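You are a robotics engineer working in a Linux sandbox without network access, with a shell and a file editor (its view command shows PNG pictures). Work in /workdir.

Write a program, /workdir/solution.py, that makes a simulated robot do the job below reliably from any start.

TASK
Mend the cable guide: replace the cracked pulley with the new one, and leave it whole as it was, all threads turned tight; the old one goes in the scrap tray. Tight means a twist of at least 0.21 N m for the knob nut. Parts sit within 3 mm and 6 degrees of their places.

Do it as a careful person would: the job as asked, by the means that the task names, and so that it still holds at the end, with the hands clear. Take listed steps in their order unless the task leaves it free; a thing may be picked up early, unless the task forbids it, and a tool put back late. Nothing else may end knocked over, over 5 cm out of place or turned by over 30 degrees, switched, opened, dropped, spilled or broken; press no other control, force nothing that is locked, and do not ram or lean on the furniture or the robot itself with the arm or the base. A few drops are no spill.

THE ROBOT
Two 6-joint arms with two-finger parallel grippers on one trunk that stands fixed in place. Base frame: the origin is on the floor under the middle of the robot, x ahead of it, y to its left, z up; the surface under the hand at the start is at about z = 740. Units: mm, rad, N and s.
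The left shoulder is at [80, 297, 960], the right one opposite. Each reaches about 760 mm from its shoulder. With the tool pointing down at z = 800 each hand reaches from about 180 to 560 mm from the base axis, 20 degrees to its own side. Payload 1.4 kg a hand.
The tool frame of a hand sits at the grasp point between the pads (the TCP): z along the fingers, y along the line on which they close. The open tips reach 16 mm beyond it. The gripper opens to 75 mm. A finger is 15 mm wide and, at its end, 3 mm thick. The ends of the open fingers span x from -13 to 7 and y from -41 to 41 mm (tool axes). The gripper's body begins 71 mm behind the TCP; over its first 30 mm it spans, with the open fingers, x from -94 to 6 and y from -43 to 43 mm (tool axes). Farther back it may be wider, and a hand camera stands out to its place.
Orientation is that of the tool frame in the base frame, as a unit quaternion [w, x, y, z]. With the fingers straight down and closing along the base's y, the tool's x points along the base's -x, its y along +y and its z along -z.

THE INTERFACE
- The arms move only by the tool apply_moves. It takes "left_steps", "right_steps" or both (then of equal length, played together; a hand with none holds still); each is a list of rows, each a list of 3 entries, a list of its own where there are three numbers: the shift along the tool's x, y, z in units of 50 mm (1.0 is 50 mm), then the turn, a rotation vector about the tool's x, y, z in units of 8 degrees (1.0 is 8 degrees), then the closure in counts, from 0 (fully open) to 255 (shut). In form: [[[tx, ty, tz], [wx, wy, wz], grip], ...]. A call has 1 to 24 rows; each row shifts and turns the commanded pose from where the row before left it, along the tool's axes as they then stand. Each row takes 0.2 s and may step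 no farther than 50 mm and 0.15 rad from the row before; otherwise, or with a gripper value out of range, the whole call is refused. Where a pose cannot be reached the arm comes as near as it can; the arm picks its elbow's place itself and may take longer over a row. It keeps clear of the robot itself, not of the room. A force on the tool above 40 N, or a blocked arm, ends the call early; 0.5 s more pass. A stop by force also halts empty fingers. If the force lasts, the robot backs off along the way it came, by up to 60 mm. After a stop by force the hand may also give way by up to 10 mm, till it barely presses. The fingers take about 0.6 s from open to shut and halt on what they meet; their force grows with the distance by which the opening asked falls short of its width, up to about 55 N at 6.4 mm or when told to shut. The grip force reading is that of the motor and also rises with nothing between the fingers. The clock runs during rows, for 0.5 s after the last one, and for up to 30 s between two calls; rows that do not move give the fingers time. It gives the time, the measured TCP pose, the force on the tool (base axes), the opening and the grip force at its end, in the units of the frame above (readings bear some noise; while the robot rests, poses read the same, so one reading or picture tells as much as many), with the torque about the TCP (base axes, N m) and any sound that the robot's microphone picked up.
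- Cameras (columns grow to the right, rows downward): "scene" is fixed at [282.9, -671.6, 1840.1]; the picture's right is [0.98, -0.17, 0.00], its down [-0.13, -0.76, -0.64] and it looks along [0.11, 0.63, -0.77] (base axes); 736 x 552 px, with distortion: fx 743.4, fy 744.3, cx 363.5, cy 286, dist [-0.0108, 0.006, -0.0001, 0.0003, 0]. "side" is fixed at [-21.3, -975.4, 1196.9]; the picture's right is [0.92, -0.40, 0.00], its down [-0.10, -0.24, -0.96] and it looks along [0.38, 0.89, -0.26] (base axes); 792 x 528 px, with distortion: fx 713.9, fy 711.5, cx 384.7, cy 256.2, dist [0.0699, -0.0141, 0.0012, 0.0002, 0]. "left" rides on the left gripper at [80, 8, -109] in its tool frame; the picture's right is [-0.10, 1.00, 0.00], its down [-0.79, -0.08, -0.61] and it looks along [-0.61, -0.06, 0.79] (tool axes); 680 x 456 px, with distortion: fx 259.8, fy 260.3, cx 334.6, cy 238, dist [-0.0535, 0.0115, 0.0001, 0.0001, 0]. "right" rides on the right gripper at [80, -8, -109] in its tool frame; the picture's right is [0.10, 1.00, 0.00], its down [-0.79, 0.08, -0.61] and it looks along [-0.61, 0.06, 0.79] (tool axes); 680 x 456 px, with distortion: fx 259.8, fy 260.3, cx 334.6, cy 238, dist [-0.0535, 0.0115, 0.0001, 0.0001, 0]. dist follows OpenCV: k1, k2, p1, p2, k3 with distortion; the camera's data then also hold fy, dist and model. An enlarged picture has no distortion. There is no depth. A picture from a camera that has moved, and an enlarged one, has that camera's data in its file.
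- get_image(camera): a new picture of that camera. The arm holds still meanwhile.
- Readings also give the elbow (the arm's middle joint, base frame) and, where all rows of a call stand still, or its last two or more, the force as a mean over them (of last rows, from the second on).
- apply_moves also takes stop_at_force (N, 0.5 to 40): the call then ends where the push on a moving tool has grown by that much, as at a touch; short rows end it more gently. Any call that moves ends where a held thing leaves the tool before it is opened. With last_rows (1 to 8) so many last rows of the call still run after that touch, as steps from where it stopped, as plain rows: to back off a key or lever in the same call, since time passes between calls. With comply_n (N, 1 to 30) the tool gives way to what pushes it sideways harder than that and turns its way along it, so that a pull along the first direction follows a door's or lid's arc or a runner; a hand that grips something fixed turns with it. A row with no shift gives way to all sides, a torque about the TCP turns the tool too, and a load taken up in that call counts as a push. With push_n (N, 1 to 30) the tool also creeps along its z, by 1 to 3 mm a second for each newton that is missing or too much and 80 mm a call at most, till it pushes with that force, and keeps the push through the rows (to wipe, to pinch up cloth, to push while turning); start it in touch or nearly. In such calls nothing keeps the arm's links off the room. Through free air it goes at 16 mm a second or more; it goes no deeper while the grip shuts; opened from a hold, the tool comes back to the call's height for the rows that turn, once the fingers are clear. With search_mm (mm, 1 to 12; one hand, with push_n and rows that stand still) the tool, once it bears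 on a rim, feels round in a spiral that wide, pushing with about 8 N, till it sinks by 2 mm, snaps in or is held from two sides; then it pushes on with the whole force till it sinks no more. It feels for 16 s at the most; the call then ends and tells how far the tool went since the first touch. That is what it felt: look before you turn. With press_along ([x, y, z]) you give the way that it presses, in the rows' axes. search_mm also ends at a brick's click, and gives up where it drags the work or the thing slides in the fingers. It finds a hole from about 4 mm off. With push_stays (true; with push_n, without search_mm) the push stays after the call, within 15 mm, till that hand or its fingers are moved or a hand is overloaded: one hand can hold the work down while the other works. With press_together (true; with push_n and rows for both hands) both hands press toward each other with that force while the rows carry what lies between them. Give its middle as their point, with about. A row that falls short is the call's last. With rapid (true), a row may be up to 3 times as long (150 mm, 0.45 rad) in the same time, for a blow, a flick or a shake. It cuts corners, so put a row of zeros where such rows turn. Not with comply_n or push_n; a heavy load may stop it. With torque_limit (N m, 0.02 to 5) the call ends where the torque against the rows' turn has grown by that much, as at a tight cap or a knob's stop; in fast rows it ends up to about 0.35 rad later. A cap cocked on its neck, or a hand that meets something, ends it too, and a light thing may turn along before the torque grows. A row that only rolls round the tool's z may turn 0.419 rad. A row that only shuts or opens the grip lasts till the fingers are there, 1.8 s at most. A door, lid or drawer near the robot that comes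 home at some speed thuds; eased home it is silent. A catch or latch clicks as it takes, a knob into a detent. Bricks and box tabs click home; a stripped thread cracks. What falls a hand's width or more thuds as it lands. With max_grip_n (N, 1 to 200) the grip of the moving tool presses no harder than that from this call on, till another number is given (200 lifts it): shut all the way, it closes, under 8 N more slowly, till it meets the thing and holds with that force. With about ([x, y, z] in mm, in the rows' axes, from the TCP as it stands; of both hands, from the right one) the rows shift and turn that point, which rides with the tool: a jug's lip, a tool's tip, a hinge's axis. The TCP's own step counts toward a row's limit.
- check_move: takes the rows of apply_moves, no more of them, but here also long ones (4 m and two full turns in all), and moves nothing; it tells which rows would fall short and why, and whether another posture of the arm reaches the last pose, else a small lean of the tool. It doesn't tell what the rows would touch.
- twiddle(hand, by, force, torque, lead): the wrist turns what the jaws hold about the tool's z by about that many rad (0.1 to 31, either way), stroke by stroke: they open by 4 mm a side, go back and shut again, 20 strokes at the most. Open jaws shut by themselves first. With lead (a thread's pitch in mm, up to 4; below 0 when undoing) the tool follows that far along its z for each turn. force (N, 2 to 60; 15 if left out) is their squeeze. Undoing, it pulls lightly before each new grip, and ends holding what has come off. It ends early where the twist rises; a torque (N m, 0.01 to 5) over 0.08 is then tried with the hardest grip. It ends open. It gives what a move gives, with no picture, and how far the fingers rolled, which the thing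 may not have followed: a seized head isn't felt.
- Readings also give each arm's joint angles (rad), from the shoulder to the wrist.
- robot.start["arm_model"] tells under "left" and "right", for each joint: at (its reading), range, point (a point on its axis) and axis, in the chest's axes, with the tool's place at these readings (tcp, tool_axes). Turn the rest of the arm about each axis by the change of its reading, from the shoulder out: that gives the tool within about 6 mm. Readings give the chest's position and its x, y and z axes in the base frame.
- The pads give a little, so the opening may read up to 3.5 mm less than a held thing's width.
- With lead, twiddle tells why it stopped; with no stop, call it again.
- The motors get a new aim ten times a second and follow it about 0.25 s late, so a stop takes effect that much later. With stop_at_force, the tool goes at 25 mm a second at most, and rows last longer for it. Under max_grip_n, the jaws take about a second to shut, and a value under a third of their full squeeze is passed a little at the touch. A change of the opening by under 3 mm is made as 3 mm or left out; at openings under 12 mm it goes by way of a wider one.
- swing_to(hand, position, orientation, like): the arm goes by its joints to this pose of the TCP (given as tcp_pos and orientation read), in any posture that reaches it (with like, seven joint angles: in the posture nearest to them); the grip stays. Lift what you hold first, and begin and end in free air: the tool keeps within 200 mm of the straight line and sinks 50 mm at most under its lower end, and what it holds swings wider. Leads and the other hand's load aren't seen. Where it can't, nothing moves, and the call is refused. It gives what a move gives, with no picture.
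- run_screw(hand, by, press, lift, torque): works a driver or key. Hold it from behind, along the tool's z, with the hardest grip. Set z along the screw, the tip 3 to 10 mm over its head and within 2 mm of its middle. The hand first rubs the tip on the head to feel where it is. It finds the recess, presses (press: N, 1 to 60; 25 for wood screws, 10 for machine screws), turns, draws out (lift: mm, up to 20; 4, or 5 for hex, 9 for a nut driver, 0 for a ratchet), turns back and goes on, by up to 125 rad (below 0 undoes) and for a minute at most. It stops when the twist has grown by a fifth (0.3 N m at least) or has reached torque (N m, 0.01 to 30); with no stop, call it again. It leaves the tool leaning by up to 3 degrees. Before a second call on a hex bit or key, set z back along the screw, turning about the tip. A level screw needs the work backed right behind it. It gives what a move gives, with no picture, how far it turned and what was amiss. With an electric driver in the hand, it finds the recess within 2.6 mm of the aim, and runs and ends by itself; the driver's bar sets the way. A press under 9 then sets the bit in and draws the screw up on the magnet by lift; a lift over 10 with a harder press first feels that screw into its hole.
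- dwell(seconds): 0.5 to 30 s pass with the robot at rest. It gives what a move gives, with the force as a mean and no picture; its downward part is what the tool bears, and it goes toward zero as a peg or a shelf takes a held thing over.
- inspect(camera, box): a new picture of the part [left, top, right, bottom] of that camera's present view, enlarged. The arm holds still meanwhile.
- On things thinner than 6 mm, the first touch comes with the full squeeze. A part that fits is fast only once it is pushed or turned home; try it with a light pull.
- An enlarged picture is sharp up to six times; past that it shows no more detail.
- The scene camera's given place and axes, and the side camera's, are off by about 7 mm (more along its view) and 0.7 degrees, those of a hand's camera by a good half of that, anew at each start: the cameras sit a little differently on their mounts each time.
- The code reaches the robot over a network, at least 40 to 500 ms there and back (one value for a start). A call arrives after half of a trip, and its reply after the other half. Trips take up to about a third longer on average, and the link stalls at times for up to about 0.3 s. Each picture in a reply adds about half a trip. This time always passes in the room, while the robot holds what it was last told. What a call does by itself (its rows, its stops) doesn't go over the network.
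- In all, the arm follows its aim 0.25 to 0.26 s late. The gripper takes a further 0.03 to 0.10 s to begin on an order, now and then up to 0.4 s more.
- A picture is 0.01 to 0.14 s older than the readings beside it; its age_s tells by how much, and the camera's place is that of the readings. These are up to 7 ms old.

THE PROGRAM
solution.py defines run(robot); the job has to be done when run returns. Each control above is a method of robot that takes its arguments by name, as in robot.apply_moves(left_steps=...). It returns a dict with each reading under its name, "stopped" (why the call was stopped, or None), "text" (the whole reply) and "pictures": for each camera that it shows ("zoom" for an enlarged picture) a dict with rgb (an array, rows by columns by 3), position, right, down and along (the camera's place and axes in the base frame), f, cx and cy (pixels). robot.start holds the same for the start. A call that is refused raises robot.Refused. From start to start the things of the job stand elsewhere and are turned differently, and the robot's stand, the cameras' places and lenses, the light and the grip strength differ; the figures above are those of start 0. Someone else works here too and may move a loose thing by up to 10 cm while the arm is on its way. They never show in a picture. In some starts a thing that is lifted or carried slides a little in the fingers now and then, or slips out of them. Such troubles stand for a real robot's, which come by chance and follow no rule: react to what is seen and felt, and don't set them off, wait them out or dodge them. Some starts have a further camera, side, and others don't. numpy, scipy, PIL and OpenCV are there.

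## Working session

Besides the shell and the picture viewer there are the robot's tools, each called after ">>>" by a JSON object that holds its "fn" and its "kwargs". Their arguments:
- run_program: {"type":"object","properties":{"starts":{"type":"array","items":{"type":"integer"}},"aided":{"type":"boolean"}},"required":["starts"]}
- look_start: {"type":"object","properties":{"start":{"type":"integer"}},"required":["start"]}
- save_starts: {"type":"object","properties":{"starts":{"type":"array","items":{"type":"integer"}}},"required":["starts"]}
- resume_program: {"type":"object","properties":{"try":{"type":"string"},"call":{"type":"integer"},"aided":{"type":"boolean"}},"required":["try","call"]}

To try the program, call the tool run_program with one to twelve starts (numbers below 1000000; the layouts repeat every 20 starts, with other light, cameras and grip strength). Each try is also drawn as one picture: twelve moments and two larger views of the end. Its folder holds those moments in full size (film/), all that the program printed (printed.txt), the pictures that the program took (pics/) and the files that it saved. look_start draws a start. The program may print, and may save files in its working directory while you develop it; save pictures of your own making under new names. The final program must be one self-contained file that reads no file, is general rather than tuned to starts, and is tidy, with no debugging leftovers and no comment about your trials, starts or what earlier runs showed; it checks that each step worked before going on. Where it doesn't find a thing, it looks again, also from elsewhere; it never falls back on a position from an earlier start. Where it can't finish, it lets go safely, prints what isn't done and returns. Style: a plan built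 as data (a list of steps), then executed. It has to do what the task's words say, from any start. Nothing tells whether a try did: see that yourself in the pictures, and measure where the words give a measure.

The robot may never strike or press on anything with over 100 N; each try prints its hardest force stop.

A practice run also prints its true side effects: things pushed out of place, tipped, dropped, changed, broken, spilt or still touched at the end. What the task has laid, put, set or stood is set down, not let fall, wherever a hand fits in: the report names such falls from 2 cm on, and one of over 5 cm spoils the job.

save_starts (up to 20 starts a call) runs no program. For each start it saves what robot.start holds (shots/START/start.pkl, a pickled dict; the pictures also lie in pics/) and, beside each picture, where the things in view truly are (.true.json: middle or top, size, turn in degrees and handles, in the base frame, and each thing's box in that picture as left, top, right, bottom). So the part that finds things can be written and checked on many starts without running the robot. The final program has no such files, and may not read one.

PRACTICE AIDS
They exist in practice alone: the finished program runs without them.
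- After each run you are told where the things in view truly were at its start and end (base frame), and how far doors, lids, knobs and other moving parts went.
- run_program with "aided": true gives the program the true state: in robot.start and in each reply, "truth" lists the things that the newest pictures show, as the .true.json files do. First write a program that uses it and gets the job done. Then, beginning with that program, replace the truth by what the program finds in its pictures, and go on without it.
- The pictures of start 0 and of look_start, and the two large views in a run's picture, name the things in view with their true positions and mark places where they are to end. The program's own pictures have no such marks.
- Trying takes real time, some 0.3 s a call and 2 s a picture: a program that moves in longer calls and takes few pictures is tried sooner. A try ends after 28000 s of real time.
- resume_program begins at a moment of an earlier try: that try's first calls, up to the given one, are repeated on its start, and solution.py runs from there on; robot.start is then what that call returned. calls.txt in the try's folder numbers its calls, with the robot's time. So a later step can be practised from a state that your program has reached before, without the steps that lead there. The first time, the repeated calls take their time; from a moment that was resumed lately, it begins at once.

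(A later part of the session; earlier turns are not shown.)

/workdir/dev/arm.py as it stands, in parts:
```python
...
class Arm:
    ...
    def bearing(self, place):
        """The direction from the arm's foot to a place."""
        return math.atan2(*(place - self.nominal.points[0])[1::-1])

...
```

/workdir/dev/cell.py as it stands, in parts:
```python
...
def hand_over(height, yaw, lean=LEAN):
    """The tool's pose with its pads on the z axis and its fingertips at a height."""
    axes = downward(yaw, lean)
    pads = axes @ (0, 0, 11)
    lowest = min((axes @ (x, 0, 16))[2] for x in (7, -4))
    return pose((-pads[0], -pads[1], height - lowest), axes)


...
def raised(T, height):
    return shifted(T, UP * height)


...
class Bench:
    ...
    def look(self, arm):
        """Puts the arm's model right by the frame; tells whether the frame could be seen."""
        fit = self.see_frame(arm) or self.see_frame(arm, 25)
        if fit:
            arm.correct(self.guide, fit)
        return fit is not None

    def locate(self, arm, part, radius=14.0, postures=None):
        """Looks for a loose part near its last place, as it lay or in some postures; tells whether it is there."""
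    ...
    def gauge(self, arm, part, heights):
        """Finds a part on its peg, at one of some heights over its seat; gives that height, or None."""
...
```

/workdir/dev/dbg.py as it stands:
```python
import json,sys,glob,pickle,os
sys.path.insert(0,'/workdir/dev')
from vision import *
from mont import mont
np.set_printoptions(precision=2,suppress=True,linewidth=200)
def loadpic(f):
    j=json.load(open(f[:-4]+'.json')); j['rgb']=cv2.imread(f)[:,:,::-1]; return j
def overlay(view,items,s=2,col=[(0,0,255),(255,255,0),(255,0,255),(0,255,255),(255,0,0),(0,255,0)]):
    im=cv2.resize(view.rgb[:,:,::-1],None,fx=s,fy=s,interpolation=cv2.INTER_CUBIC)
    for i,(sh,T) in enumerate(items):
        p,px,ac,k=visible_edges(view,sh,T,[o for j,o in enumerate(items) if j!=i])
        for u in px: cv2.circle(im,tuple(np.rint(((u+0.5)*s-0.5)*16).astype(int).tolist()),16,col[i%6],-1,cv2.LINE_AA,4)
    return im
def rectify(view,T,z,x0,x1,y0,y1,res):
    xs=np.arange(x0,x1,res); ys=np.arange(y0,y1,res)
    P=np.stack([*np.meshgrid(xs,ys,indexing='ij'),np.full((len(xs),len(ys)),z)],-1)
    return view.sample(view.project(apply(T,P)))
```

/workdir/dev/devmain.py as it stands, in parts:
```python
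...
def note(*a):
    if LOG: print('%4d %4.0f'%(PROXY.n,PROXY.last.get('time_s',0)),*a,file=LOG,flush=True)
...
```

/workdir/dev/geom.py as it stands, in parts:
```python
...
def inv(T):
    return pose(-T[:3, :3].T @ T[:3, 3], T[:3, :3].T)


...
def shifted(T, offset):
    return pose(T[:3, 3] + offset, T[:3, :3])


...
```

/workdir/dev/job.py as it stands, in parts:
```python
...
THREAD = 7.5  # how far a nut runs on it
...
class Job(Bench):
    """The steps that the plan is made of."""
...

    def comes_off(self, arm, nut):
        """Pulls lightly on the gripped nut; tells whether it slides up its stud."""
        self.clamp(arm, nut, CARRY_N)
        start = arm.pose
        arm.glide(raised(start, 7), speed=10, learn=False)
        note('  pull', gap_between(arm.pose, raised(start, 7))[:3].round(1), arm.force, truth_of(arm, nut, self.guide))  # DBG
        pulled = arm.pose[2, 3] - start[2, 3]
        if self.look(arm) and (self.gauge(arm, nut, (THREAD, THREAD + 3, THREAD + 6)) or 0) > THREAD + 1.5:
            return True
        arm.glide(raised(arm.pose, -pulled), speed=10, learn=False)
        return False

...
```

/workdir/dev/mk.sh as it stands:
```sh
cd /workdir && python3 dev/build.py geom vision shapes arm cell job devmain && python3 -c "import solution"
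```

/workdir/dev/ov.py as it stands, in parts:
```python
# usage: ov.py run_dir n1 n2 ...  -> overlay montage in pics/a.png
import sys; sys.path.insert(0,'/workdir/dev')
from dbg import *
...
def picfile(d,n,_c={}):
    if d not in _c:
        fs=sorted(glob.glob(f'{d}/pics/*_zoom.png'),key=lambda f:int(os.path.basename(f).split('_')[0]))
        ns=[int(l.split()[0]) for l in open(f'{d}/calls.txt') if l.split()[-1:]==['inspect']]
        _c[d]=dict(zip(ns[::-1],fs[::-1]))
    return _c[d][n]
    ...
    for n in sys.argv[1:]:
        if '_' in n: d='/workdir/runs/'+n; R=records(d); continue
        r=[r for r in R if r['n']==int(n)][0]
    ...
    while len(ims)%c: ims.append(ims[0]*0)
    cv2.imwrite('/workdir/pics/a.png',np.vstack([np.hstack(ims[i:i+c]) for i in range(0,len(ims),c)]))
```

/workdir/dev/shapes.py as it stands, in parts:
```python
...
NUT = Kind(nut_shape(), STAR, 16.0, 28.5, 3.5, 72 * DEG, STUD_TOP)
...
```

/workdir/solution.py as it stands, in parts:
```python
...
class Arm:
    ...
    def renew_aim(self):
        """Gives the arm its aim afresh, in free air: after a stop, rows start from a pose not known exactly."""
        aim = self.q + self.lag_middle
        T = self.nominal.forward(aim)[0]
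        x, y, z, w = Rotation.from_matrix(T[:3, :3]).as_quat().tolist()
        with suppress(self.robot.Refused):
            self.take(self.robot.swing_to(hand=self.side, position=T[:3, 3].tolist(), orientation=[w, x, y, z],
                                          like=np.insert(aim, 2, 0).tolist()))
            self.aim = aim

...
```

>>> {"fn": "resume_program", "kwargs": {"try": "033_start75", "call": 130, "aided": true}}

```text
start 75: the program ran to its end; ended at 339 s after 1 calls; force stops 0; side effects: guide nut0 is still touched; picture: runs/037_start75/film.png
truly, at the start (base frame, mm): new pulley middle [570.0, 256.0, 762.0], turned 66.0 degrees; cover bar middle [482.0, -35.0, 795.0], turned -90.0 degrees; knob nut middle [482.0, 21.0, 807.0], turned -90.0 degrees; knob nut middle [482.0, -91.0, 807.0], turned -90.0 degrees; cracked pulley middle [482.0, -35.0, 772.0], turned -90.0 degrees; guide scrap top [522.0, -315.0, 757.0], turned -90.0 degrees; guide parts board middle [452.0, -35.0, 751.0], turned -90.0 degrees; guide frame middle [482.0, -35.0, 785.0], turned -90.0 degrees; scrap tray middle [522.0, -315.0, 768.0], turned -90.0 degrees; guide leaflet middle [691.0, -35.0, 873.0], turned -90.0 degrees
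truly, at the end (base frame, mm): new pulley middle [570.0, 256.0, 762.0], turned 66.0 degrees; cover bar middle [482.0, -35.0, 795.0], turned -90.0 degrees; knob nut middle [482.0, 21.0, 817.0], turned -14.0 degrees; knob nut middle [482.0, -91.0, 807.0], turned -90.0 degrees; cracked pulley middle [482.0, -35.0, 772.0], turned -90.0 degrees; guide scrap top [522.0, -315.0, 757.0], turned -90.0 degrees; guide frame middle [482.0, -35.0, 785.0], turned -90.0 degrees; guide parts board middle [452.0, -35.0, 751.0], turned -90.0 degrees; guide leaflet middle [691.0, -35.0, 873.0], turned -90.0 degrees; scrap tray middle [522.0, -315.0, 768.0], turned -90.0 degrees
time_s: 338.2
left_tcp_pos: [480.4, 19.5, 831.0]
left_orientation: [0.088, -0.337, 0.936, 0.045]
left_ft_force: [-13.9, 8.2, -2.2]
left_mean force: [-12.38, 8.53, -2.0]
left_wrist_torque: [-0.04, -0.1, -0.07]
left_finger_gap: 28.2
left_grasp_force: 34.5
left_joint angles: [0.571, 1.115, 0.0, 0.695, 1.293, 1.766, 1.26]
left_elbow: [276.2, 161.1, 1076.0]
right_tcp_pos: [251.5, -362.0, 1003.4]
right_orientation: [0.115, 0.004, 0.993, 0.007]
right_ft_force: [0.9, 1.5, 0.1]
right_mean force: [0.56, 0.32, -0.33]
right_wrist_torque: [-0.04, -0.04, -0.02]
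right_finger_gap: 75.0
right_grasp_force: 0.1
right_joint angles: [-0.318, -0.304, 0.0, 1.972, 1.257, 1.485, -0.3]
right_elbow: [4.1, -281.9, 1212.0]
left joints allow a turn about the tool's z of: [0.349, -0.698]
chest position: [0.1, 0.1, 960.0]
chest axes: [[1.0, 0.0, 0.0], [0.0, 1.0, 0.0], [0.0, 0.0, 1.0]]
[([482.0, 21.0, 817.0], -14.0, 1), ([482.0, -91.0, 807.0], -90.0, 0)]
```

>>> {"fn": "resume_program", "kwargs": {"try": "033_start75", "call": 131, "aided": true}}

```text
start 75: the program ran to its end; ended at 341 s after 1 calls; force stops 0; side effects: guide nut0 is still touched; picture: runs/038_start75/film.png
truly, at the start (base frame, mm): new pulley middle [570.0, 256.0, 762.0], turned 66.0 degrees; cover bar middle [482.0, -35.0, 795.0], turned -90.0 degrees; knob nut middle [482.0, 21.0, 807.0], turned -90.0 degrees; knob nut middle [482.0, -91.0, 807.0], turned -90.0 degrees; cracked pulley middle [482.0, -35.0, 772.0], turned -90.0 degrees; guide scrap top [522.0, -315.0, 757.0], turned -90.0 degrees; guide parts board middle [452.0, -35.0, 751.0], turned -90.0 degrees; guide frame middle [482.0, -35.0, 785.0], turned -90.0 degrees; scrap tray middle [522.0, -315.0, 768.0], turned -90.0 degrees; guide leaflet middle [691.0, -35.0, 873.0], turned -90.0 degrees
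truly, at the end (base frame, mm): new pulley middle [570.0, 256.0, 762.0], turned 66.0 degrees; cover bar middle [482.0, -35.0, 795.0], turned -90.0 degrees; knob nut middle [485.0, 19.0, 828.0], turned -14.0 degrees; knob nut middle [482.0, -91.0, 807.0], turned -90.0 degrees; cracked pulley middle [482.0, -35.0, 772.0], turned -90.0 degrees; guide scrap top [522.0, -315.0, 757.0], turned -90.0 degrees; guide frame middle [482.0, -35.0, 785.0], turned -90.0 degrees; guide parts board middle [452.0, -35.0, 751.0], turned -90.0 degrees; guide leaflet middle [691.0, -35.0, 873.0], turned -90.0 degrees; scrap tray middle [522.0, -315.0, 768.0], turned -90.0 degrees
time_s: 340.6
left_tcp_pos: [482.9, 18.6, 842.1]
left_orientation: [0.092, -0.338, 0.936, 0.04]
left_ft_force: [3.2, -3.4, 0.6]
left_wrist_torque: [0.04, 0.05, -0.04]
left_finger_gap: 28.2
left_grasp_force: 34.5
left_joint angles: [0.571, 1.115, 0.0, 0.651, 1.326, 1.766, 1.26]
left_elbow: [276.0, 160.9, 1076.0]
right_tcp_pos: [251.5, -361.8, 1003.3]
right_orientation: [0.115, 0.004, 0.993, 0.007]
right_ft_force: [0.2, -0.1, 1.1]
right_wrist_torque: [-0.01, 0.04, -0.01]
right_finger_gap: 75.0
right_grasp_force: 0.2
right_joint angles: [-0.318, -0.304, 0.0, 1.972, 1.258, 1.485, -0.3]
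right_elbow: [4.1, -282.1, 1212.0]
left joints allow a turn about the tool's z of: [0.175, -0.698]
chest position: [0.1, 0.1, 960.0]
chest axes: [[1.0, 0.0, 0.0], [0.0, 1.0, 0.0], [0.0, 0.0, 1.0]]
[([485.0, 19.0, 828.0], -14.0, 1), ([482.0, -91.0, 807.0], -90.0, 0)]
```

>>> {"fn": "resume_program", "kwargs": {"try": "033_start75", "call": 134, "aided": true}}

```text
start 75: the program ran to its end; ended at 348 s after 1 calls; force stops 0; side effects: guide nut0 is still touched; picture: runs/039_start75/film.png
truly, at the start (base frame, mm): new pulley middle [570.0, 256.0, 762.0], turned 66.0 degrees; cover bar middle [482.0, -35.0, 795.0], turned -90.0 degrees; knob nut middle [482.0, 21.0, 807.0], turned -90.0 degrees; knob nut middle [482.0, -91.0, 807.0], turned -90.0 degrees; cracked pulley middle [482.0, -35.0, 772.0], turned -90.0 degrees; guide scrap top [522.0, -315.0, 757.0], turned -90.0 degrees; guide parts board middle [452.0, -35.0, 751.0], turned -90.0 degrees; guide frame middle [482.0, -35.0, 785.0], turned -90.0 degrees; scrap tray middle [522.0, -315.0, 768.0], turned -90.0 degrees; guide leaflet middle [691.0, -35.0, 873.0], turned -90.0 degrees
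truly, at the end (base frame, mm): new pulley middle [570.0, 256.0, 762.0], turned 66.0 degrees; cover bar middle [482.0, -35.0, 795.0], turned -90.0 degrees; knob nut middle [485.0, 19.0, 825.0], turned -14.0 degrees; knob nut middle [482.0, -91.0, 807.0], turned -90.0 degrees; cracked pulley middle [482.0, -35.0, 772.0], turned -90.0 degrees; guide scrap top [522.0, -315.0, 757.0], turned -90.0 degrees; guide frame middle [482.0, -35.0, 785.0], turned -90.0 degrees; guide parts board middle [452.0, -35.0, 751.0], turned -90.0 degrees; guide leaflet middle [691.0, -35.0, 873.0], turned -90.0 degrees; scrap tray middle [522.0, -315.0, 768.0], turned -90.0 degrees
time_s: 346.9
left_tcp_pos: [482.7, 17.8, 838.3]
left_orientation: [0.093, -0.338, 0.936, 0.038]
left_ft_force: [-4.4, 1.8, 5.8]
left_wrist_torque: [0.04, 0.02, -0.01]
left_finger_gap: 28.2
left_grasp_force: 34.5
left_joint angles: [0.571, 1.11, 0.0, 0.675, 1.304, 1.766, 1.26]
left_elbow: [276.0, 160.9, 1077.0]
right_tcp_pos: [251.5, -361.7, 1003.3]
right_orientation: [0.115, 0.004, 0.993, 0.007]
right_ft_force: [0.2, -0.1, 1.1]
right_wrist_torque: [-0.01, 0.04, -0.01]
right_finger_gap: 75.0
right_grasp_force: 0.2
right_joint angles: [-0.318, -0.304, 0.0, 1.972, 1.258, 1.485, -0.3]
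right_elbow: [4.1, -282.1, 1212.0]
left joints allow a turn about the tool's z of: [0.349, -0.698]
chest position: [-0.0, 0.1, 960.0]
chest axes: [[1.0, 0.0, 0.0001], [0.0, 1.0, 0.0], [-0.0001, 0.0, 1.0]]
[([485.0, 19.0, 825.0], -14.0, 1), ([482.0, -91.0, 807.0], -90.0, 0)]
```

```bash
cd /workdir && cp dev/final_v1.py solution.py && grep -h "  pull" runs/025_start*/log.txt runs/030_start*/log.txt | cut -c1-150; grep -h -A2 "  pull" runs/025_start*/log.txt | grep gauge | cut -c1-120
```

```text
  96  234   pull [-0.5 -0.   0.4] [ 1.8  0.7 -4.5] [483.0, 170.0, 820.0] 178.0 0 F [482.0, 115.0, 785.0] 0
 189  447   pull [-0.5 -0.3 -0.9] [ 6.2 -3.8 -4. ] [483.0, 58.0, 823.0] 173.0 1 F [483.0, 114.0, 785.0] 0
 108  240   pull [-0.5 -0.9  0.9] [ 0.9  0.2 -4.5] [332.0, -29.0, 822.0] 15.0 1 F [332.0, -85.0, 785.0] 0
 195  432   pull [ 0.  -0.1  1.4] [-0.2  1.  -5.4] [333.0, -142.0, 820.0] 170.0 0 F [332.0, -86.0, 785.0] 0
 108  243   pull [-0.1  0.3  1.5] [ 1.9  1.  -5. ] [383.0, 121.0, 820.0] 167.0 2 F [382.0, 65.0, 785.0] 0
 197  441   pull [-0.2 -0.6 -0.7] [ 0.3  1.1 -4.5] [383.0, 9.0, 823.0] 170.0 1 F [382.0, 64.0, 785.0] 0
  99  245   pull [-0.   0.1  3.1] [ 1.2  2.1 -5.4] [382.0, 71.0, 819.0] 179.0 1 F [382.0, 15.0, 785.0] 0
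 187  457   pull [-0.1 -0.1  1.6] [-0.8  0.3 -5.8] [383.0, -41.0, 820.0] 168.0 0 F [382.0, 15.0, 785.0] 0
 105  246   pull [-0.4  0.5  2. ] [ 3.9 -1.7 -4.1] [432.0, 21.0, 820.0] 171.0 0 F [432.0, -34.0, 785.0] 0
 196  455   pull [-0.2  0.1  1.6] [-1.8  0.4 -5.2] [433.0, -91.0, 822.0] 172.0 1 F [432.0, -35.0, 785.0] 0
 102  247   pull [0.1 0.  0. ] [ 0.   1.6 -4.9] [332.0, 121.0, 822.0] 173.0 1 F [332.0, 65.0, 785.0] 0
 195  467   pull [ 0.4 -0.4  2.4] [ 0.6  0.8 -5.2] [331.0, 10.0, 820.0] 166.0 1 F [331.0, 65.0, 785.0] 0
 101  225   pull [-0.1  0.2  1.1] [-0.8  2.2 -5.5] [333.0, 70.0, 821.0] 173.0 0 F [332.0, 15.0, 785.0] 0
 192  421   pull [0.2 0.  1.8] [-1.3  1.5 -5.5] [333.0, -42.0, 820.0] 167.0 1 F [333.0, 14.0, 785.0] 0
 102  225   pull [-0.7  0.3  0.4] [ 2.   0.2 -4.7] [433.0, 170.0, 822.0] 174.0 0 F [432.0, 115.0, 785.0] 0
 184  407   pull [-0.1 -0.3  2.6] [ 1.  -1.2 -4.3] [432.0, 58.0, 819.0] 175.0 1 F [432.0, 115.0, 785.0] 0
 106  232   pull [-0.2  0.1  2.8] [-1.   0.8 -4.7] [382.0, -29.0, 819.0] 164.0 0 F [382.0, -85.0, 785.0] 0
 196  428   pull [0.3 0.1 0.9] [ 1.1  0.7 -4.5] [382.0, -141.0, 821.0] 165.0 1 F [382.0, -85.0, 785.0] 0
 108  251   pull [ 0.3 -0.1 -1.4] [-0.4  1.1 -5.6] [331.0, 71.0, 824.0] 164.0 1 F [332.0, 15.0, 785.0] 0
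 205  474   pull [0.1 0.2 3.6] [-1.3  0.3 -6.4] [332.0, -41.0, 819.0] 2.0 1 F [332.0, 15.0, 785.0] 0
 105  238   pull [-0.   0.1  1.4] [-0.2  0.1 -5.2] [433.0, 121.0, 820.0] 173.0 0 F [432.0, 65.0, 785.0] 0
 190  432   pull [-0.1  0.3  1.5] [-0.5  0.7 -5. ] [433.0, 9.0, 820.0] 177.0 0 F [432.0, 65.0, 785.0] 0
 105  243   pull [ 0.1 -0.2  2.8] [-1.8 -0.6 -5.4] [333.0, -29.0, 820.0] 172.0 0 F [332.0, -85.0, 785.0] 0
  98  250   pull [ 0.1 -0.3  0.6] [-0.7  1.2 -5.7] [382.0, 171.0, 822.0] 169.0 1 F [382.0, 115.0, 785.0] 0
 185  460   pull [-0.4  0.2  2.9] [-0.2  0.4 -4.9] [382.0, 59.0, 819.0] 168.0 1 F [381.0, 115.0, 785.0] 0
 113  255   pull [-0.3  0.2  1.3] [-1.7  2.8 -5.7] [433.0, 70.0, 821.0] 11.0 1 F [432.0, 15.0, 785.0] 0
 199  448   pull [-0.1 -0.3  0.7] [-0.8 -0.2 -4.5] [433.0, -42.0, 821.0] 172.0 1 F [433.0, 14.0, 785.0] 0
  97  222   pull [-0.4  0.2  2.6] [ 0.9  0.3 -5.5] [383.0, 121.0, 819.0] 178.0 1 F [382.0, 65.0, 785.0] 0
 174  352   pull [ 1.3 -0.6  2.2] [ 0.4  1.1 -4.5] [382.0, 121.0, 819.0] 157.0 0 F [382.0, 65.0, 785.0] 0
 222  433   pull [ 0.4 -0.1  1.7] [-0.7  0.8 -5.6] [383.0, 121.0, 820.0] -105.0 0 F [382.0, 65.0, 785.0] 0
 104  242   pull [-0.4  0.3  0.5] [-2.3  1.8 -5.5] [432.0, 21.0, 821.0] 177.0 0 F [432.0, -35.0, 785.0] 0
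 154  323   pull [ 0.8 -0.4 -0.6] [-0.1  0.7 -5.3] [432.0, 20.0, 823.0] 79.0 0 F [432.0, -35.0, 785.0] 0
 234  464   pull [-0.7  0.5  0.3] [ 3.5 -2.4 -3.2] [432.0, 20.0, 822.0] -115.0 0 F [432.0, -35.0, 785.0] 0
  97  248   pull [-0.9 -0.3  0.8] [ 0.5  0.  -5.3] [332.0, 120.0, 821.0] 172.0 1 F [332.0, 65.0, 785.0] 0
 176  447   pull [-0.4  0.1  1.7] [ 0.3  1.6 -4.5] [332.0, 8.0, 820.0] 177.0 1 F [332.0, 64.0, 785.0] 0
 102  277   pull [-0.2  0.1  1.8] [-0.2  0.  -5.4] [433.0, 71.0, 819.0] 175.0 1 F [432.0, 15.0, 785.0] 0
 188  504   pull [-0.5 -0.1  1.1] [ 0.8  1.8 -5. ] [433.0, -41.0, 820.0] 171.0 1 F [432.0, 14.0, 785.0] 0
 103  251   pull [0.  0.1 0.4] [ 0.   1.  -5.7] [332.0, 71.0, 823.0] 177.0 0 F [332.0, 16.0, 785.0] 0
 265  577   pull [0.1 0.1 0.2] [ 0.5 -1.  -4.4] [332.0, 71.0, 822.0] 84.0 0 F [332.0, 16.0, 785.0] 0
 354  754   pull [ 0.3 -0.2  1. ] [ 0.2  0.4 -5.5] [332.0, 71.0, 821.0] 32.0 0 F [332.0, 15.0, 785.0] 0
 103  245   pull [0.1 0.  0.8] [-0.4  1.9 -5.4] [382.0, 121.0, 821.0] 174.0 1 F [382.0, 66.0, 785.0] 0
 155  328   pull [ 0.3 -0.   0.2] [-0.6 -0.4 -5.2] [383.0, 121.0, 821.0] 69.0 0 F [382.0, 65.0, 785.0] 0
 294  617   pull [ 0.8 -0.3  2. ] [-0.7 -0.2 -6.4] [382.0, 122.0, 819.0] 123.0 0 F [382.0, 66.0, 785.0] 0
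 102  242   pull [0.  0.4 4.7] [-1.2  0.6 -5.2] [431.0, -28.0, 817.0] 170.0 1 F [432.0, -85.0, 785.0] 0
 160  343   pull [1.3 1.  3.6] [-0.8 -0.8 -5.6] [432.0, -29.0, 818.0] 65.0 0 F [432.0, -84.0, 785.0] 0
 208  433   pull [1.7 1.3 4. ] [-0.8 -1.5 -4.1] [432.0, -29.0, 818.0] 164.0 0 F [433.0, -84.0, 785.0] 0
 100  239   pull [-0.5  0.1  1.3] [ 2.2  0.1 -4. ] [433.0, 170.0, 821.0] 172.0 1 F [432.0, 114.0, 785.0] 0
 246  538   pull [-0.3  0.2 -0.2] [-1.3  0.4 -5.2] [432.0, 170.0, 822.0] -101.0 0 F [431.0, 114.0, 785.0] 0
 296  632   pull [ 1.4 -0.6  1.7] [ 0.2  0.3 -6.3] [432.0, 171.0, 820.0] 0.0 0 F [432.0, 114.0, 785.0] 0
  97  226   pull [-0.  -0.1  1.4] [ 1.9 -1.1 -5.8] [383.0, 21.0, 819.0] -174.0 0 F [382.0, -35.0, 785.0] 0
 150  310   pull [-0.   0.1  0. ] [ 5.  -3.  -4.1] [383.0, 21.0, 821.0] 78.0 0 F [382.0, -35.0, 785.0] 0
 226  451   pull [ 0.4 -0.3  1.7] [ 0.8 -0.2 -5.5] [383.0, 21.0, 819.0] -165.0 0 F [382.0, -35.0, 785.0] 0
 250  492   pull [ 1.1 -1.1  3.1] [ 0.3 -0.1 -4.8] [382.0, 21.0, 818.0] -150.0 0 F [382.0, -35.0, 785.0] 0
  98    0   gauge left nut 0.78 99 [ 0.4 -0.3 13.5] tilt 0.2 yaw -38
 191    0   gauge right nut 0.81 97 [ 0.4 -0.6 15.8] tilt 0.5 yaw -43
 110    0   gauge left nut 0.67 93 [ 0.4  0.1 14.8] tilt 1.1 yaw 15
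 197    0   gauge right nut 0.72 96 [ 0.6 -0.4 13.5] tilt 0.3 yaw -47
 110    0   gauge left nut 0.86 97 [ 0.3 -0.5 13.2] tilt 1.2 yaw 23
 199    0   gauge right nut 0.72 98 [ 0.6  0.  16.5] tilt 0.5 yaw 25
 101    0   gauge left nut 0.87 95 [ 0.1 -0.4 12.2] tilt 0.9 yaw -37
 189    0   gauge right nut 0.77 97 [ 0.8 -0.1 13.7] tilt 0.3 yaw -48
 107    0   gauge left nut 0.82 94 [ 0.1 -0.3 13.5] tilt 0.2 yaw 27
 198    0   gauge right nut 0.75 95 [ 0.7 -0.1 14. ] tilt 0.5 yaw 28
 104    0   gauge left nut 0.83 97 [ 0.3 -0.3 14.7] tilt 0.3 yaw -43
 197    0   gauge right nut 0.83 95 [-0.3  0.3 12.7] tilt 0.5 yaw -50
 103    0   gauge left nut 0.85 97 [ 0.2 -0.3 14.3] tilt 0.5 yaw 29
 194    0   gauge right nut 0.73 99 [ 0.3 -0.3 13.7] tilt 0.8 yaw 23
 104    0   gauge left nut 0.75 98 [ 0.3 -0.4 14.8] tilt 0.4 yaw 30
 186    0   gauge right nut 0.83 97 [ 0.1 -0.5 12.4] tilt 0.6 yaw 30
 108    0   gauge left nut 0.71 98 [ 0.4 -0.2 12.2] tilt 1.0 yaw -53
 198    0   gauge right nut 0.75 97 [ 0.2 -0.4 14.4] tilt 0.3 yaw -51
 110    0   gauge left nut 0.84 94 [-0.2 -0.  17.3] tilt 0.5 yaw -52
 207    0   gauge right nut 0.67 97 [ 0.7 -0.4 11.8] tilt 0.0 yaw 1
 107    0   gauge left nut 0.83 95 [ 0.3 -0.3 13. ] tilt 0.4 yaw -43
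 192    0   gauge right nut 0.85 96 [ 0.3 -0.5 13.6] tilt 0.4 yaw 33
```

```bash
cd /workdir && cmp solution.py dev/final_v1.py && echo final; cat > dev/t23.py <<'E'
# montage of the pictures round each recovery (swing_to) of some runs
import sys; sys.path.insert(0,'/workdir/dev')
from ov import *
rows=[]
for r in sys.argv[1:]:
    r,_,which=r.partition(':'); d='/workdir/runs/'+r
    L=[l.split() for l in open(d+'/calls.txt') if l[0].isdigit()]
    ins=[int(l[0]) for l in L if l[3]=='inspect']; sw=[int(l[0]) for l in L if l[3]=='swing_to']
    print(r,sw)
    for s in ([sw[int(which)]] if which else sw):
        b=[n for n in ins if n<s]; a=[n for n in ins if n>s]
        ims=[]
        for n in b[-3:]+a[:4]:
            im=cv2.resize(cv2.imread(picfile(d,n)),(272,182)); cv2.putText(im,'%s %d%s'%(r[9:],n,'*' if n==b[-1] else ''),(3,14),0,.5,(0,255,255),2); ims.append(im)
        rows.append(np.hstack(ims))
cv2.imwrite('/workdir/pics/a.png',np.vstack(rows))
E
python3 dev/t23.py 031_start62 031_start65 031_start67 031_start71 033_start75:2 033_start76 033_start1215
```

```text
final
031_start62 [260]
031_start65 [522]
031_start67 [299]
031_start71 [332]
033_start75 [143, 150, 370]
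033_start76 [408]
033_start1215 [386]
```

View /workdir/pics/a.png

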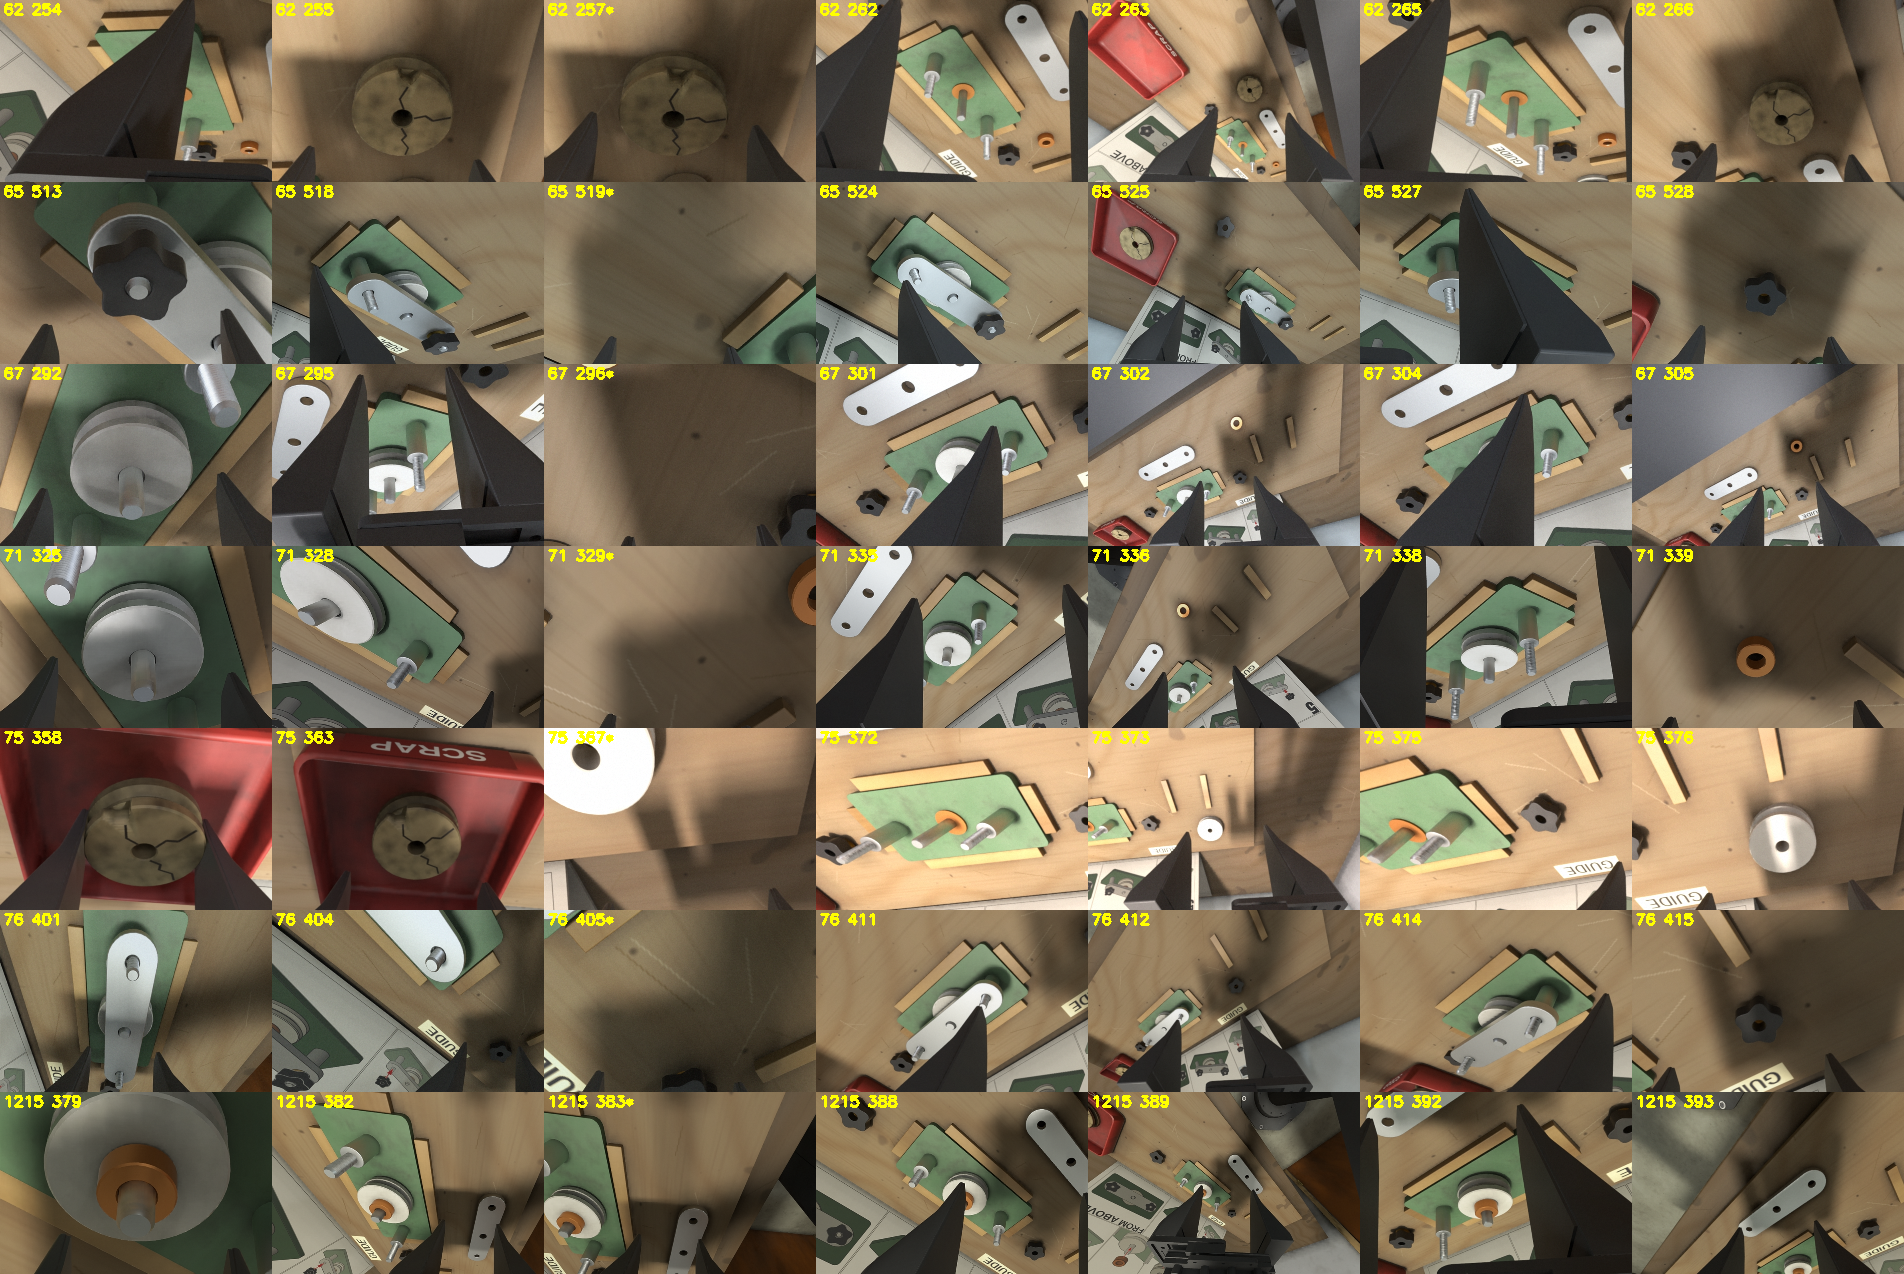

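```bash
cd /workdir && python3 - <<'E'
def sub(p,a,b):
    t=open(p).read(); assert t.count(a)==1,(p,a,t.count(a)); open(p,'w').write(t.replace(a,b))
sub('dev/job.py','''    def comes_off(self, arm, nut):
''','''    def gripped_rise(self, arm, nut):
        """How high over its seat the gripped nut is, on its stud or clear of it; 0 if it is not seen."""
        rise = self.gauge(arm, nut, (THREAD, THREAD + 3, THREAD + 6))
        if rise is not None:
            return rise
        last, nut.pose = nut.pose, arm.pose @ inv(hand_over(NUT.tip, 0))
        if self.locate(arm, nut, 8):
            return (nut.pose - self.guide @ nut.seat)[2, 3]
        nut.pose = last
        return 0.0

    def comes_off(self, arm, nut):
''')
sub('dev/job.py','''if self.look(arm) and (self.gauge(arm, nut, (THREAD, THREAD + 3, THREAD + 6)) or 0) > THREAD + 1.5:''','''if self.look(arm) and self.gripped_rise(arm, nut) > THREAD + 1.5:''')
E
cat > dev/e7.py <<'E'
_co=Job.comes_off
def _co2(self,arm,nut):
    g=arm.glide; st=[0]
    def glide(T,**k):
        if st[0]==0:
            st[0]=1; g(raised(T,8),**k); b=arm.bearing(T[:3,3])
            return g(shifted(T,(4*math.cos(b),4*math.sin(b),8)),**k)
        return g(T,**k)
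    arm.glide=glide
    try: r=_co(self,arm,nut)
    finally: del arm.glide
    note('  comes_off ->',r); return r
Job.comes_off=_co2
E
echo '{"exec":"/workdir/dev/e7.py","stop":7}' > dev/cfg.json; sh dev/mk.sh && echo built
```

```text
built
```

>>> {"fn": "run_program", "kwargs": {"starts": [75,62,67,76], "aided": true}}

```text
start 75: the program ran to its end; ended at 353 s after 145 calls; force stops 0; side effects: guide nut0 is still touched; picture: runs/040_start75/film.png
truly, at the start (base frame, mm): new pulley middle [570.0, 256.0, 762.0], turned 66.0 degrees; cover bar middle [482.0, -35.0, 795.0], turned -90.0 degrees; knob nut middle [482.0, 21.0, 807.0], turned -90.0 degrees; knob nut middle [482.0, -91.0, 807.0], turned -90.0 degrees; cracked pulley middle [482.0, -35.0, 772.0], turned -90.0 degrees; guide scrap top [522.0, -315.0, 757.0], turned -90.0 degrees; guide parts board middle [452.0, -35.0, 751.0], turned -90.0 degrees; guide frame middle [482.0, -35.0, 785.0], turned -90.0 degrees; scrap tray middle [522.0, -315.0, 768.0], turned -90.0 degrees; guide leaflet middle [691.0, -35.0, 873.0], turned -90.0 degrees
truly, at the end (base frame, mm): new pulley middle [570.0, 256.0, 762.0], turned 66.0 degrees; cover bar middle [482.0, -35.0, 795.0], turned -90.0 degrees; knob nut middle [487.0, 17.0, 829.0], turned 97.0 degrees; knob nut middle [482.0, -90.0, 807.0], turned -90.0 degrees; cracked pulley middle [482.0, -35.0, 772.0], turned -90.0 degrees; guide scrap top [522.0, -315.0, 757.0], turned -90.0 degrees; guide frame middle [482.0, -34.0, 785.0], turned -90.0 degrees; guide parts board middle [452.0, -35.0, 751.0], turned -90.0 degrees; guide leaflet middle [691.0, -35.0, 873.0], turned -90.0 degrees; scrap tray middle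 [522.0, -315.0, 768.0], turned -90.0 degrees
unscrew left nut: the left arm cannot reach [488.  29. 851.]
unscrew left nut: the left arm cannot reach [488.  29. 852.]
unscrew left nut: the left arm cannot reach [488.  29. 852.]
unscrew left nut: the left arm cannot reach [489.  29. 853.]
unscrew left nut: the left arm cannot reach [488.  29. 852.]
unscrew left nut: the left arm cannot reach [488.  29. 852.]
unscrew left nut: the left arm cannot reach [488.  29. 852.]
unscrew left nut: the left arm cannot reach [488.  29. 852.]
FAILED ('unscrew', 'left nut')
empty_hands: the left arm cannot reach [488.  29. 852.]
empty_hands: the left arm cannot reach [488.  29. 852.]
empty_hands: the left arm cannot reach [488.  29. 852.]
empty_hands: the left arm cannot reach [488.  29. 852.]
empty_hands: the left arm cannot reach [488.  29. 852.]
empty_hands: the left arm cannot reach [488.  29. 852.]
empty_hands: the left arm cannot reach [488.  29. 852.]
empty_hands: the left arm cannot reach [488.  29. 852.]
withdraw: the left arm cannot reach [488.  29. 858.]
withdraw: the left arm cannot reach [488.  29. 852.]
withdraw: the left arm cannot reach [488.  29. 852.]
withdraw: the left arm cannot reach [488.  29. 852.]
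withdraw: the left arm cannot reach [488.  29. 852.]
withdraw: the left arm cannot reach [488.  29. 852.]
withdraw: the left arm cannot reach [488.  29. 852.]
withdraw: the left arm cannot reach [488.  29. 852.]
wall 653

start 62: the program ran to its end; ended at 480 s after 194 calls; force stops 0; side effects: none; picture: runs/040_start62/film.png
truly, at the start (base frame, mm): new pulley middle [403.0, 382.0, 762.0], turned -56.0 degrees; cover bar middle [382.0, 115.0, 795.0], turned -90.0 degrees; knob nut middle [382.0, 171.0, 807.0], turned -90.0 degrees; knob nut middle [382.0, 59.0, 807.0], turned -90.0 degrees; cracked pulley middle [382.0, 115.0, 772.0], turned -90.0 degrees; guide scrap top [422.0, -165.0, 757.0], turned -90.0 degrees; guide frame middle [382.0, 115.0, 785.0], turned -90.0 degrees; guide parts board middle [352.0, 115.0, 751.0], turned -90.0 degrees; scrap tray middle [422.0, -165.0, 768.0], turned -90.0 degrees; guide leaflet middle [591.0, 115.0, 873.0], turned -90.0 degrees
truly, at the end (base frame, mm): new pulley middle [403.0, 382.0, 762.0], turned -56.0 degrees; cover bar middle [381.0, 115.0, 795.0], turned -90.0 degrees; knob nut middle [392.0, 250.0, 761.0], turned 82.0 degrees; knob nut middle [390.0, -21.0, 761.0], turned 62.0 degrees; cracked pulley middle [381.0, 115.0, 772.0], turned -90.0 degrees; guide scrap top [422.0, -165.0, 757.0], turned -90.0 degrees; guide frame middle [381.0, 115.0, 785.0], turned -90.0 degrees; guide parts board middle [352.0, 115.0, 751.0], turned -90.0 degrees; scrap tray middle [422.0, -165.0, 768.0], turned -90.0 degrees; guide leaflet middle [591.0, 115.0, 873.0], turned -90.0 degrees
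wall 1034

start 67: the program ran to its end; ended at 489 s after 199 calls; force stops 0; side effects: none; picture: runs/040_start67/film.png
truly, at the start (base frame, mm): new pulley middle [287.0, 364.0, 762.0], turned 12.0 degrees; cover bar middle [332.0, 65.0, 795.0], turned -90.0 degrees; knob nut middle [332.0, 121.0, 807.0], turned -90.0 degrees; knob nut middle [332.0, 9.0, 807.0], turned -90.0 degrees; cracked pulley middle [332.0, 65.0, 772.0], turned -90.0 degrees; guide scrap top [372.0, -215.0, 757.0], turned -90.0 degrees; guide frame middle [332.0, 65.0, 785.0], turned -90.0 degrees; guide parts board middle [302.0, 65.0, 751.0], turned -90.0 degrees; scrap tray middle [372.0, -215.0, 768.0], turned -90.0 degrees; guide leaflet middle [541.0, 65.0, 873.0], turned -90.0 degrees
truly, at the end (base frame, mm): new pulley middle [287.0, 364.0, 762.0], turned 12.0 degrees; cover bar middle [331.0, 65.0, 795.0], turned -90.0 degrees; knob nut middle [343.0, 199.0, 761.0], turned 81.0 degrees; knob nut middle [339.0, -71.0, 761.0], turned 65.0 degrees; cracked pulley middle [331.0, 65.0, 772.0], turned -90.0 degrees; guide scrap top [372.0, -215.0, 757.0], turned -90.0 degrees; guide frame middle [331.0, 65.0, 785.0], turned -90.0 degrees; guide parts board middle [302.0, 65.0, 751.0], turned -90.0 degrees; scrap tray middle [372.0, -215.0, 768.0], turned -90.0 degrees; guide leaflet middle [541.0, 65.0, 873.0], turned -90.0 degrees
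wall 984

start 76: the program ran to its end; ended at 460 s after 212 calls; force stops 0; side effects: none; picture: runs/040_start76/film.png
truly, at the start (base frame, mm): new pulley middle [447.0, 300.0, 749.0], turned -34.0 degrees; cover bar middle [382.0, -85.0, 795.0], turned -90.0 degrees; knob nut middle [382.0, -29.0, 807.0], turned -90.0 degrees; knob nut middle [382.0, -141.0, 807.0], turned -90.0 degrees; cracked pulley middle [382.0, -85.0, 772.0], turned -90.0 degrees; guide scrap top [422.0, -365.0, 757.0], turned -90.0 degrees; guide frame middle [382.0, -85.0, 785.0], turned -90.0 degrees; guide parts board middle [352.0, -85.0, 751.0], turned -90.0 degrees; scrap tray middle [422.0, -365.0, 768.0], turned -90.0 degrees; guide leaflet middle [599.0, -105.0, 873.0], turned -91.0 degrees
truly, at the end (base frame, mm): new pulley middle [447.0, 300.0, 749.0], turned -34.0 degrees; cover bar middle [382.0, -86.0, 795.0], turned -90.0 degrees; knob nut middle [389.0, 47.0, 761.0], turned 81.0 degrees; knob nut middle [393.0, -220.0, 761.0], turned 61.0 degrees; cracked pulley middle [382.0, -86.0, 772.0], turned -90.0 degrees; guide scrap top [422.0, -365.0, 757.0], turned -90.0 degrees; guide frame middle [382.0, -86.0, 785.0], turned -90.0 degrees; scrap tray middle [422.0, -365.0, 768.0], turned -90.0 degrees; guide parts board middle [352.0, -85.0, 751.0], turned -90.0 degrees; guide leaflet middle [599.0, -105.0, 873.0], turned -91.0 degrees
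wall 871
```

```bash
cd /workdir && cp dev/final_v1.py solution.py; for d in $(ls -d runs/04[0-9]_start*); do echo $d; grep -A6 "  pull" $d/log.txt | cut -c1-170; grep -E "TROUBLE|GIVE|##|!!" $d/log.txt; done
```

```text
runs/040_start62
 101  252   pull [-4.9  2.1 -7.7] [-8.5  3.2 -0.2] [387.0, 169.0, 830.0] 167.0 1 F [382.0, 115.0, 785.0] 0
 102    0   look 0.84 198 [2.3 3.1 0.5] [ 0.1 -0.1  0.2] [0.5 0.5 0.5]
 103    0   gauge left nut 0.18 94 [ 0.6 -0.   9.9] tilt 1.6 yaw -35
 104    0   locate left nut 0.79 96 [376.6 173.5 821.8] tilt 1.0 like 0.73 (-1.26, 0.41) 
 104    0   comes_off -> True
 106    0   load left nut 0.80 96 [-0.2  0.1 20.1] [-0.1 -0.1  0.1] [-0.1  0.2 -0. ] 28.2
 106    0 STEP 4 set_aside left nut wall 532
--
 182  456   pull [-5.3  3.9 -7.2] [-8.2  7.2 -0.9] [387.0, 55.0, 830.0] 173.0 1 F [381.0, 115.0, 785.0] 0
 183    0   look 0.58 263 [ 1.9  1.3 -0.4] [ 0.4 -0.1  0.2] [1.2 0.5 1.1]
 184    0   gauge right nut 0.18 91 [ 0.   0.2 16.4] tilt 1.1 yaw 2
 185    0   locate right nut 0.87 94 [373.3  59.5 822.2] tilt 0.7 like 0.67 (-1.33, 0.42) 
 185    0   comes_off -> True
 187    0   load right nut 0.87 94 [ 1.4  0.  20.4] [-0. -0. -0.] [-0.  -0.   0.1] 27.7
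 187    0 STEP 6 set_aside right nut wall 998
runs/040_start67
 101  253   pull [-4.3  2.7 -7.8] [-6.7  6.1  0.6] [335.0, 117.0, 830.0] 169.0 0 F [332.0, 65.0, 785.0] 0
 102    0   look 0.70 209 [ 1.5  0.3 -0. ] [-0.1  0.2 -0. ] [0.6 0.5 0.6]
 103    0   gauge left nut 0.19 94 [-0.2  0.3 14.7] tilt 1.2 yaw -29
 104    0   locate left nut 0.85 96 [338.6 121.6 822.6] tilt 0.0 like 0.64 (-1.34, 0.45) 
 104    0   comes_off -> True
 106    0   load left nut 0.85 96 [ 2.2  0.1 19.1] [-0.1 -0.1  0.1] [-0.2  0.1  0. ] 28.1
 106    0 STEP 4 set_aside left nut wall 508
--
 187  465   pull [-4.3  4.1 -7.1] [-6.8  8.3 -1.5] [336.0, 4.0, 829.0] 177.0 1 F [331.0, 65.0, 785.0] 0
 188    0   look 0.67 242 [ 2.6  1.  -1.7] [0.6 0.1 0.5] [0.9 0.5 1. ]
 189    0   gauge right nut 0.22 97 [ 0.2 -0.1 12.8] tilt 0.7 yaw 20
 190    0   locate right nut 0.84 99 [337.1   8.5 820.7] tilt 0.3 like 0.73 (-1.23, 0.45) 
 190    0   comes_off -> True
 192    0   load right nut 0.83 99 [ 2.8  0.2 21.4] [-0.1  0.1 -0.1] [-0.   0.1 -0.2] 28.1
 192    0 STEP 6 set_aside right nut wall 947
runs/040_start75
 120  313   pull [-4.1  3.1 -6.6] [-13.7   8.4  -0.5] [486.0, 19.0, 828.0] 97.0 0 F [482.0, -34.0, 785.0] 0
 121    0   look 0.77 192 [0.3 0.3 0.1] [0.2 0.2 0.1] [0.6 0.4 0.5]
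 122    0   gauge left nut 0.18 97 [-0.1  0.2 14.2] tilt 0.6 yaw -39
 123    0   locate left nut 0.80 97 [489.1  31.2 820.1] tilt 0.5 like 0.66 (-1.33, 0.39) 
 123    0   comes_off -> True
 123    0   TROUBLE the left arm cannot reach [488.  29. 851.]
 124  320   TROUBLE the left arm cannot reach [488.  29. 852.]
 123    0   TROUBLE the left arm cannot reach [488.  29. 851.]
 124  320   TROUBLE the left arm cannot reach [488.  29. 852.]
 125  322   TROUBLE the left arm cannot reach [488.  29. 852.]
 126  323   TROUBLE the left arm cannot reach [489.  29. 853.]
 127  325   TROUBLE the left arm cannot reach [488.  29. 852.]
 128  326   TROUBLE the left arm cannot reach [488.  29. 852.]
 129  328   TROUBLE the left arm cannot reach [488.  29. 852.]
 130  329   TROUBLE the left arm cannot reach [488.  29. 852.]
 130  329 GIVE UP
 131  331   TROUBLE the left arm cannot reach [488.  29. 852.]
 132  332   TROUBLE the left arm cannot reach [488.  29. 852.]
 133  334   TROUBLE the left arm cannot reach [488.  29. 852.]
 134  336   TROUBLE the left arm cannot reach [488.  29. 852.]
 135  337   TROUBLE the left arm cannot reach [488.  29. 852.]
 136  338   TROUBLE the left arm cannot reach [488.  29. 852.]
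 137  340   TROUBLE the left arm cannot reach [488.  29. 852.]
 138  342   TROUBLE the left arm cannot reach [488.  29. 852.]
 138  342   TROUBLE the left arm cannot reach [488.  29. 858.]
 139  344   TROUBLE the left arm cannot reach [488.  29. 852.]
 140  345   TROUBLE the left arm cannot reach [488.  29. 852.]
 141  346   TROUBLE the left arm cannot reach [488.  29. 852.]
 142  348   TROUBLE the left arm cannot reach [488.  29. 852.]
 143  350   TROUBLE the left arm cannot reach [488.  29. 852.]
 144  351   TROUBLE the left arm cannot reach [488.  29. 852.]
 145  353   TROUBLE the left arm cannot reach [488.  29. 852.]
runs/040_start76
 107  240   pull [-2.9 -2.7 -6.6] [-9.9 -6.7  0.3] [385.0, -27.0, 828.0] 173.0 1 F [382.0, -85.0, 785.0] 0
 108    0   look 0.82 238 [-0.6  1.2 -0.3] [-0.1 -0.4  0.3] [0.8 0.5 0.5]
 109    0   gauge left nut 0.18 102 [0.  0.1 6.8] tilt 0.6 yaw 34
 110    0   locate left nut 0.74 98 [379.6 -29.9 820. ] tilt 1.2 like 0.56 (-1.44, 0.36) 
 110    0   comes_off -> True
 112    0   load left nut 0.73 99 [ 2.4 -0.1 20.5] [ 0.3 -0.   0.1] [-0.1 -0.6 -0. ] 28.1
 112    0 STEP 4 set_aside left nut wall 465
--
 199  437   pull [-5.7 -2.6 -8. ] [-6.6 -2.3  0.5] [388.0, -139.0, 831.0] 175.0 1 F [382.0, -86.0, 785.0] 0
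 200    0   look 0.69 290 [-0.  -0.4  0.9] [ 0.1 -0.3  0.1] [0.7 0.6 0.9]
 201    0   gauge right nut 0.19 98 [-0.   0.2 13.4] tilt 0.3 yaw 37
 202    0   locate right nut 0.75 96 [ 373.5 -141.7  823. ] tilt 1.0 like 0.14 (-1.79, 0.13) 
 202    0   comes_off -> True
 204    0   load right nut 0.75 96 [ 3.1 -0.1 20.3] [ 0.2 -0.1  0.1] [-0.4 -0.2  0.1] 27.7
 204    0 STEP 6 set_aside right nut wall 837
```

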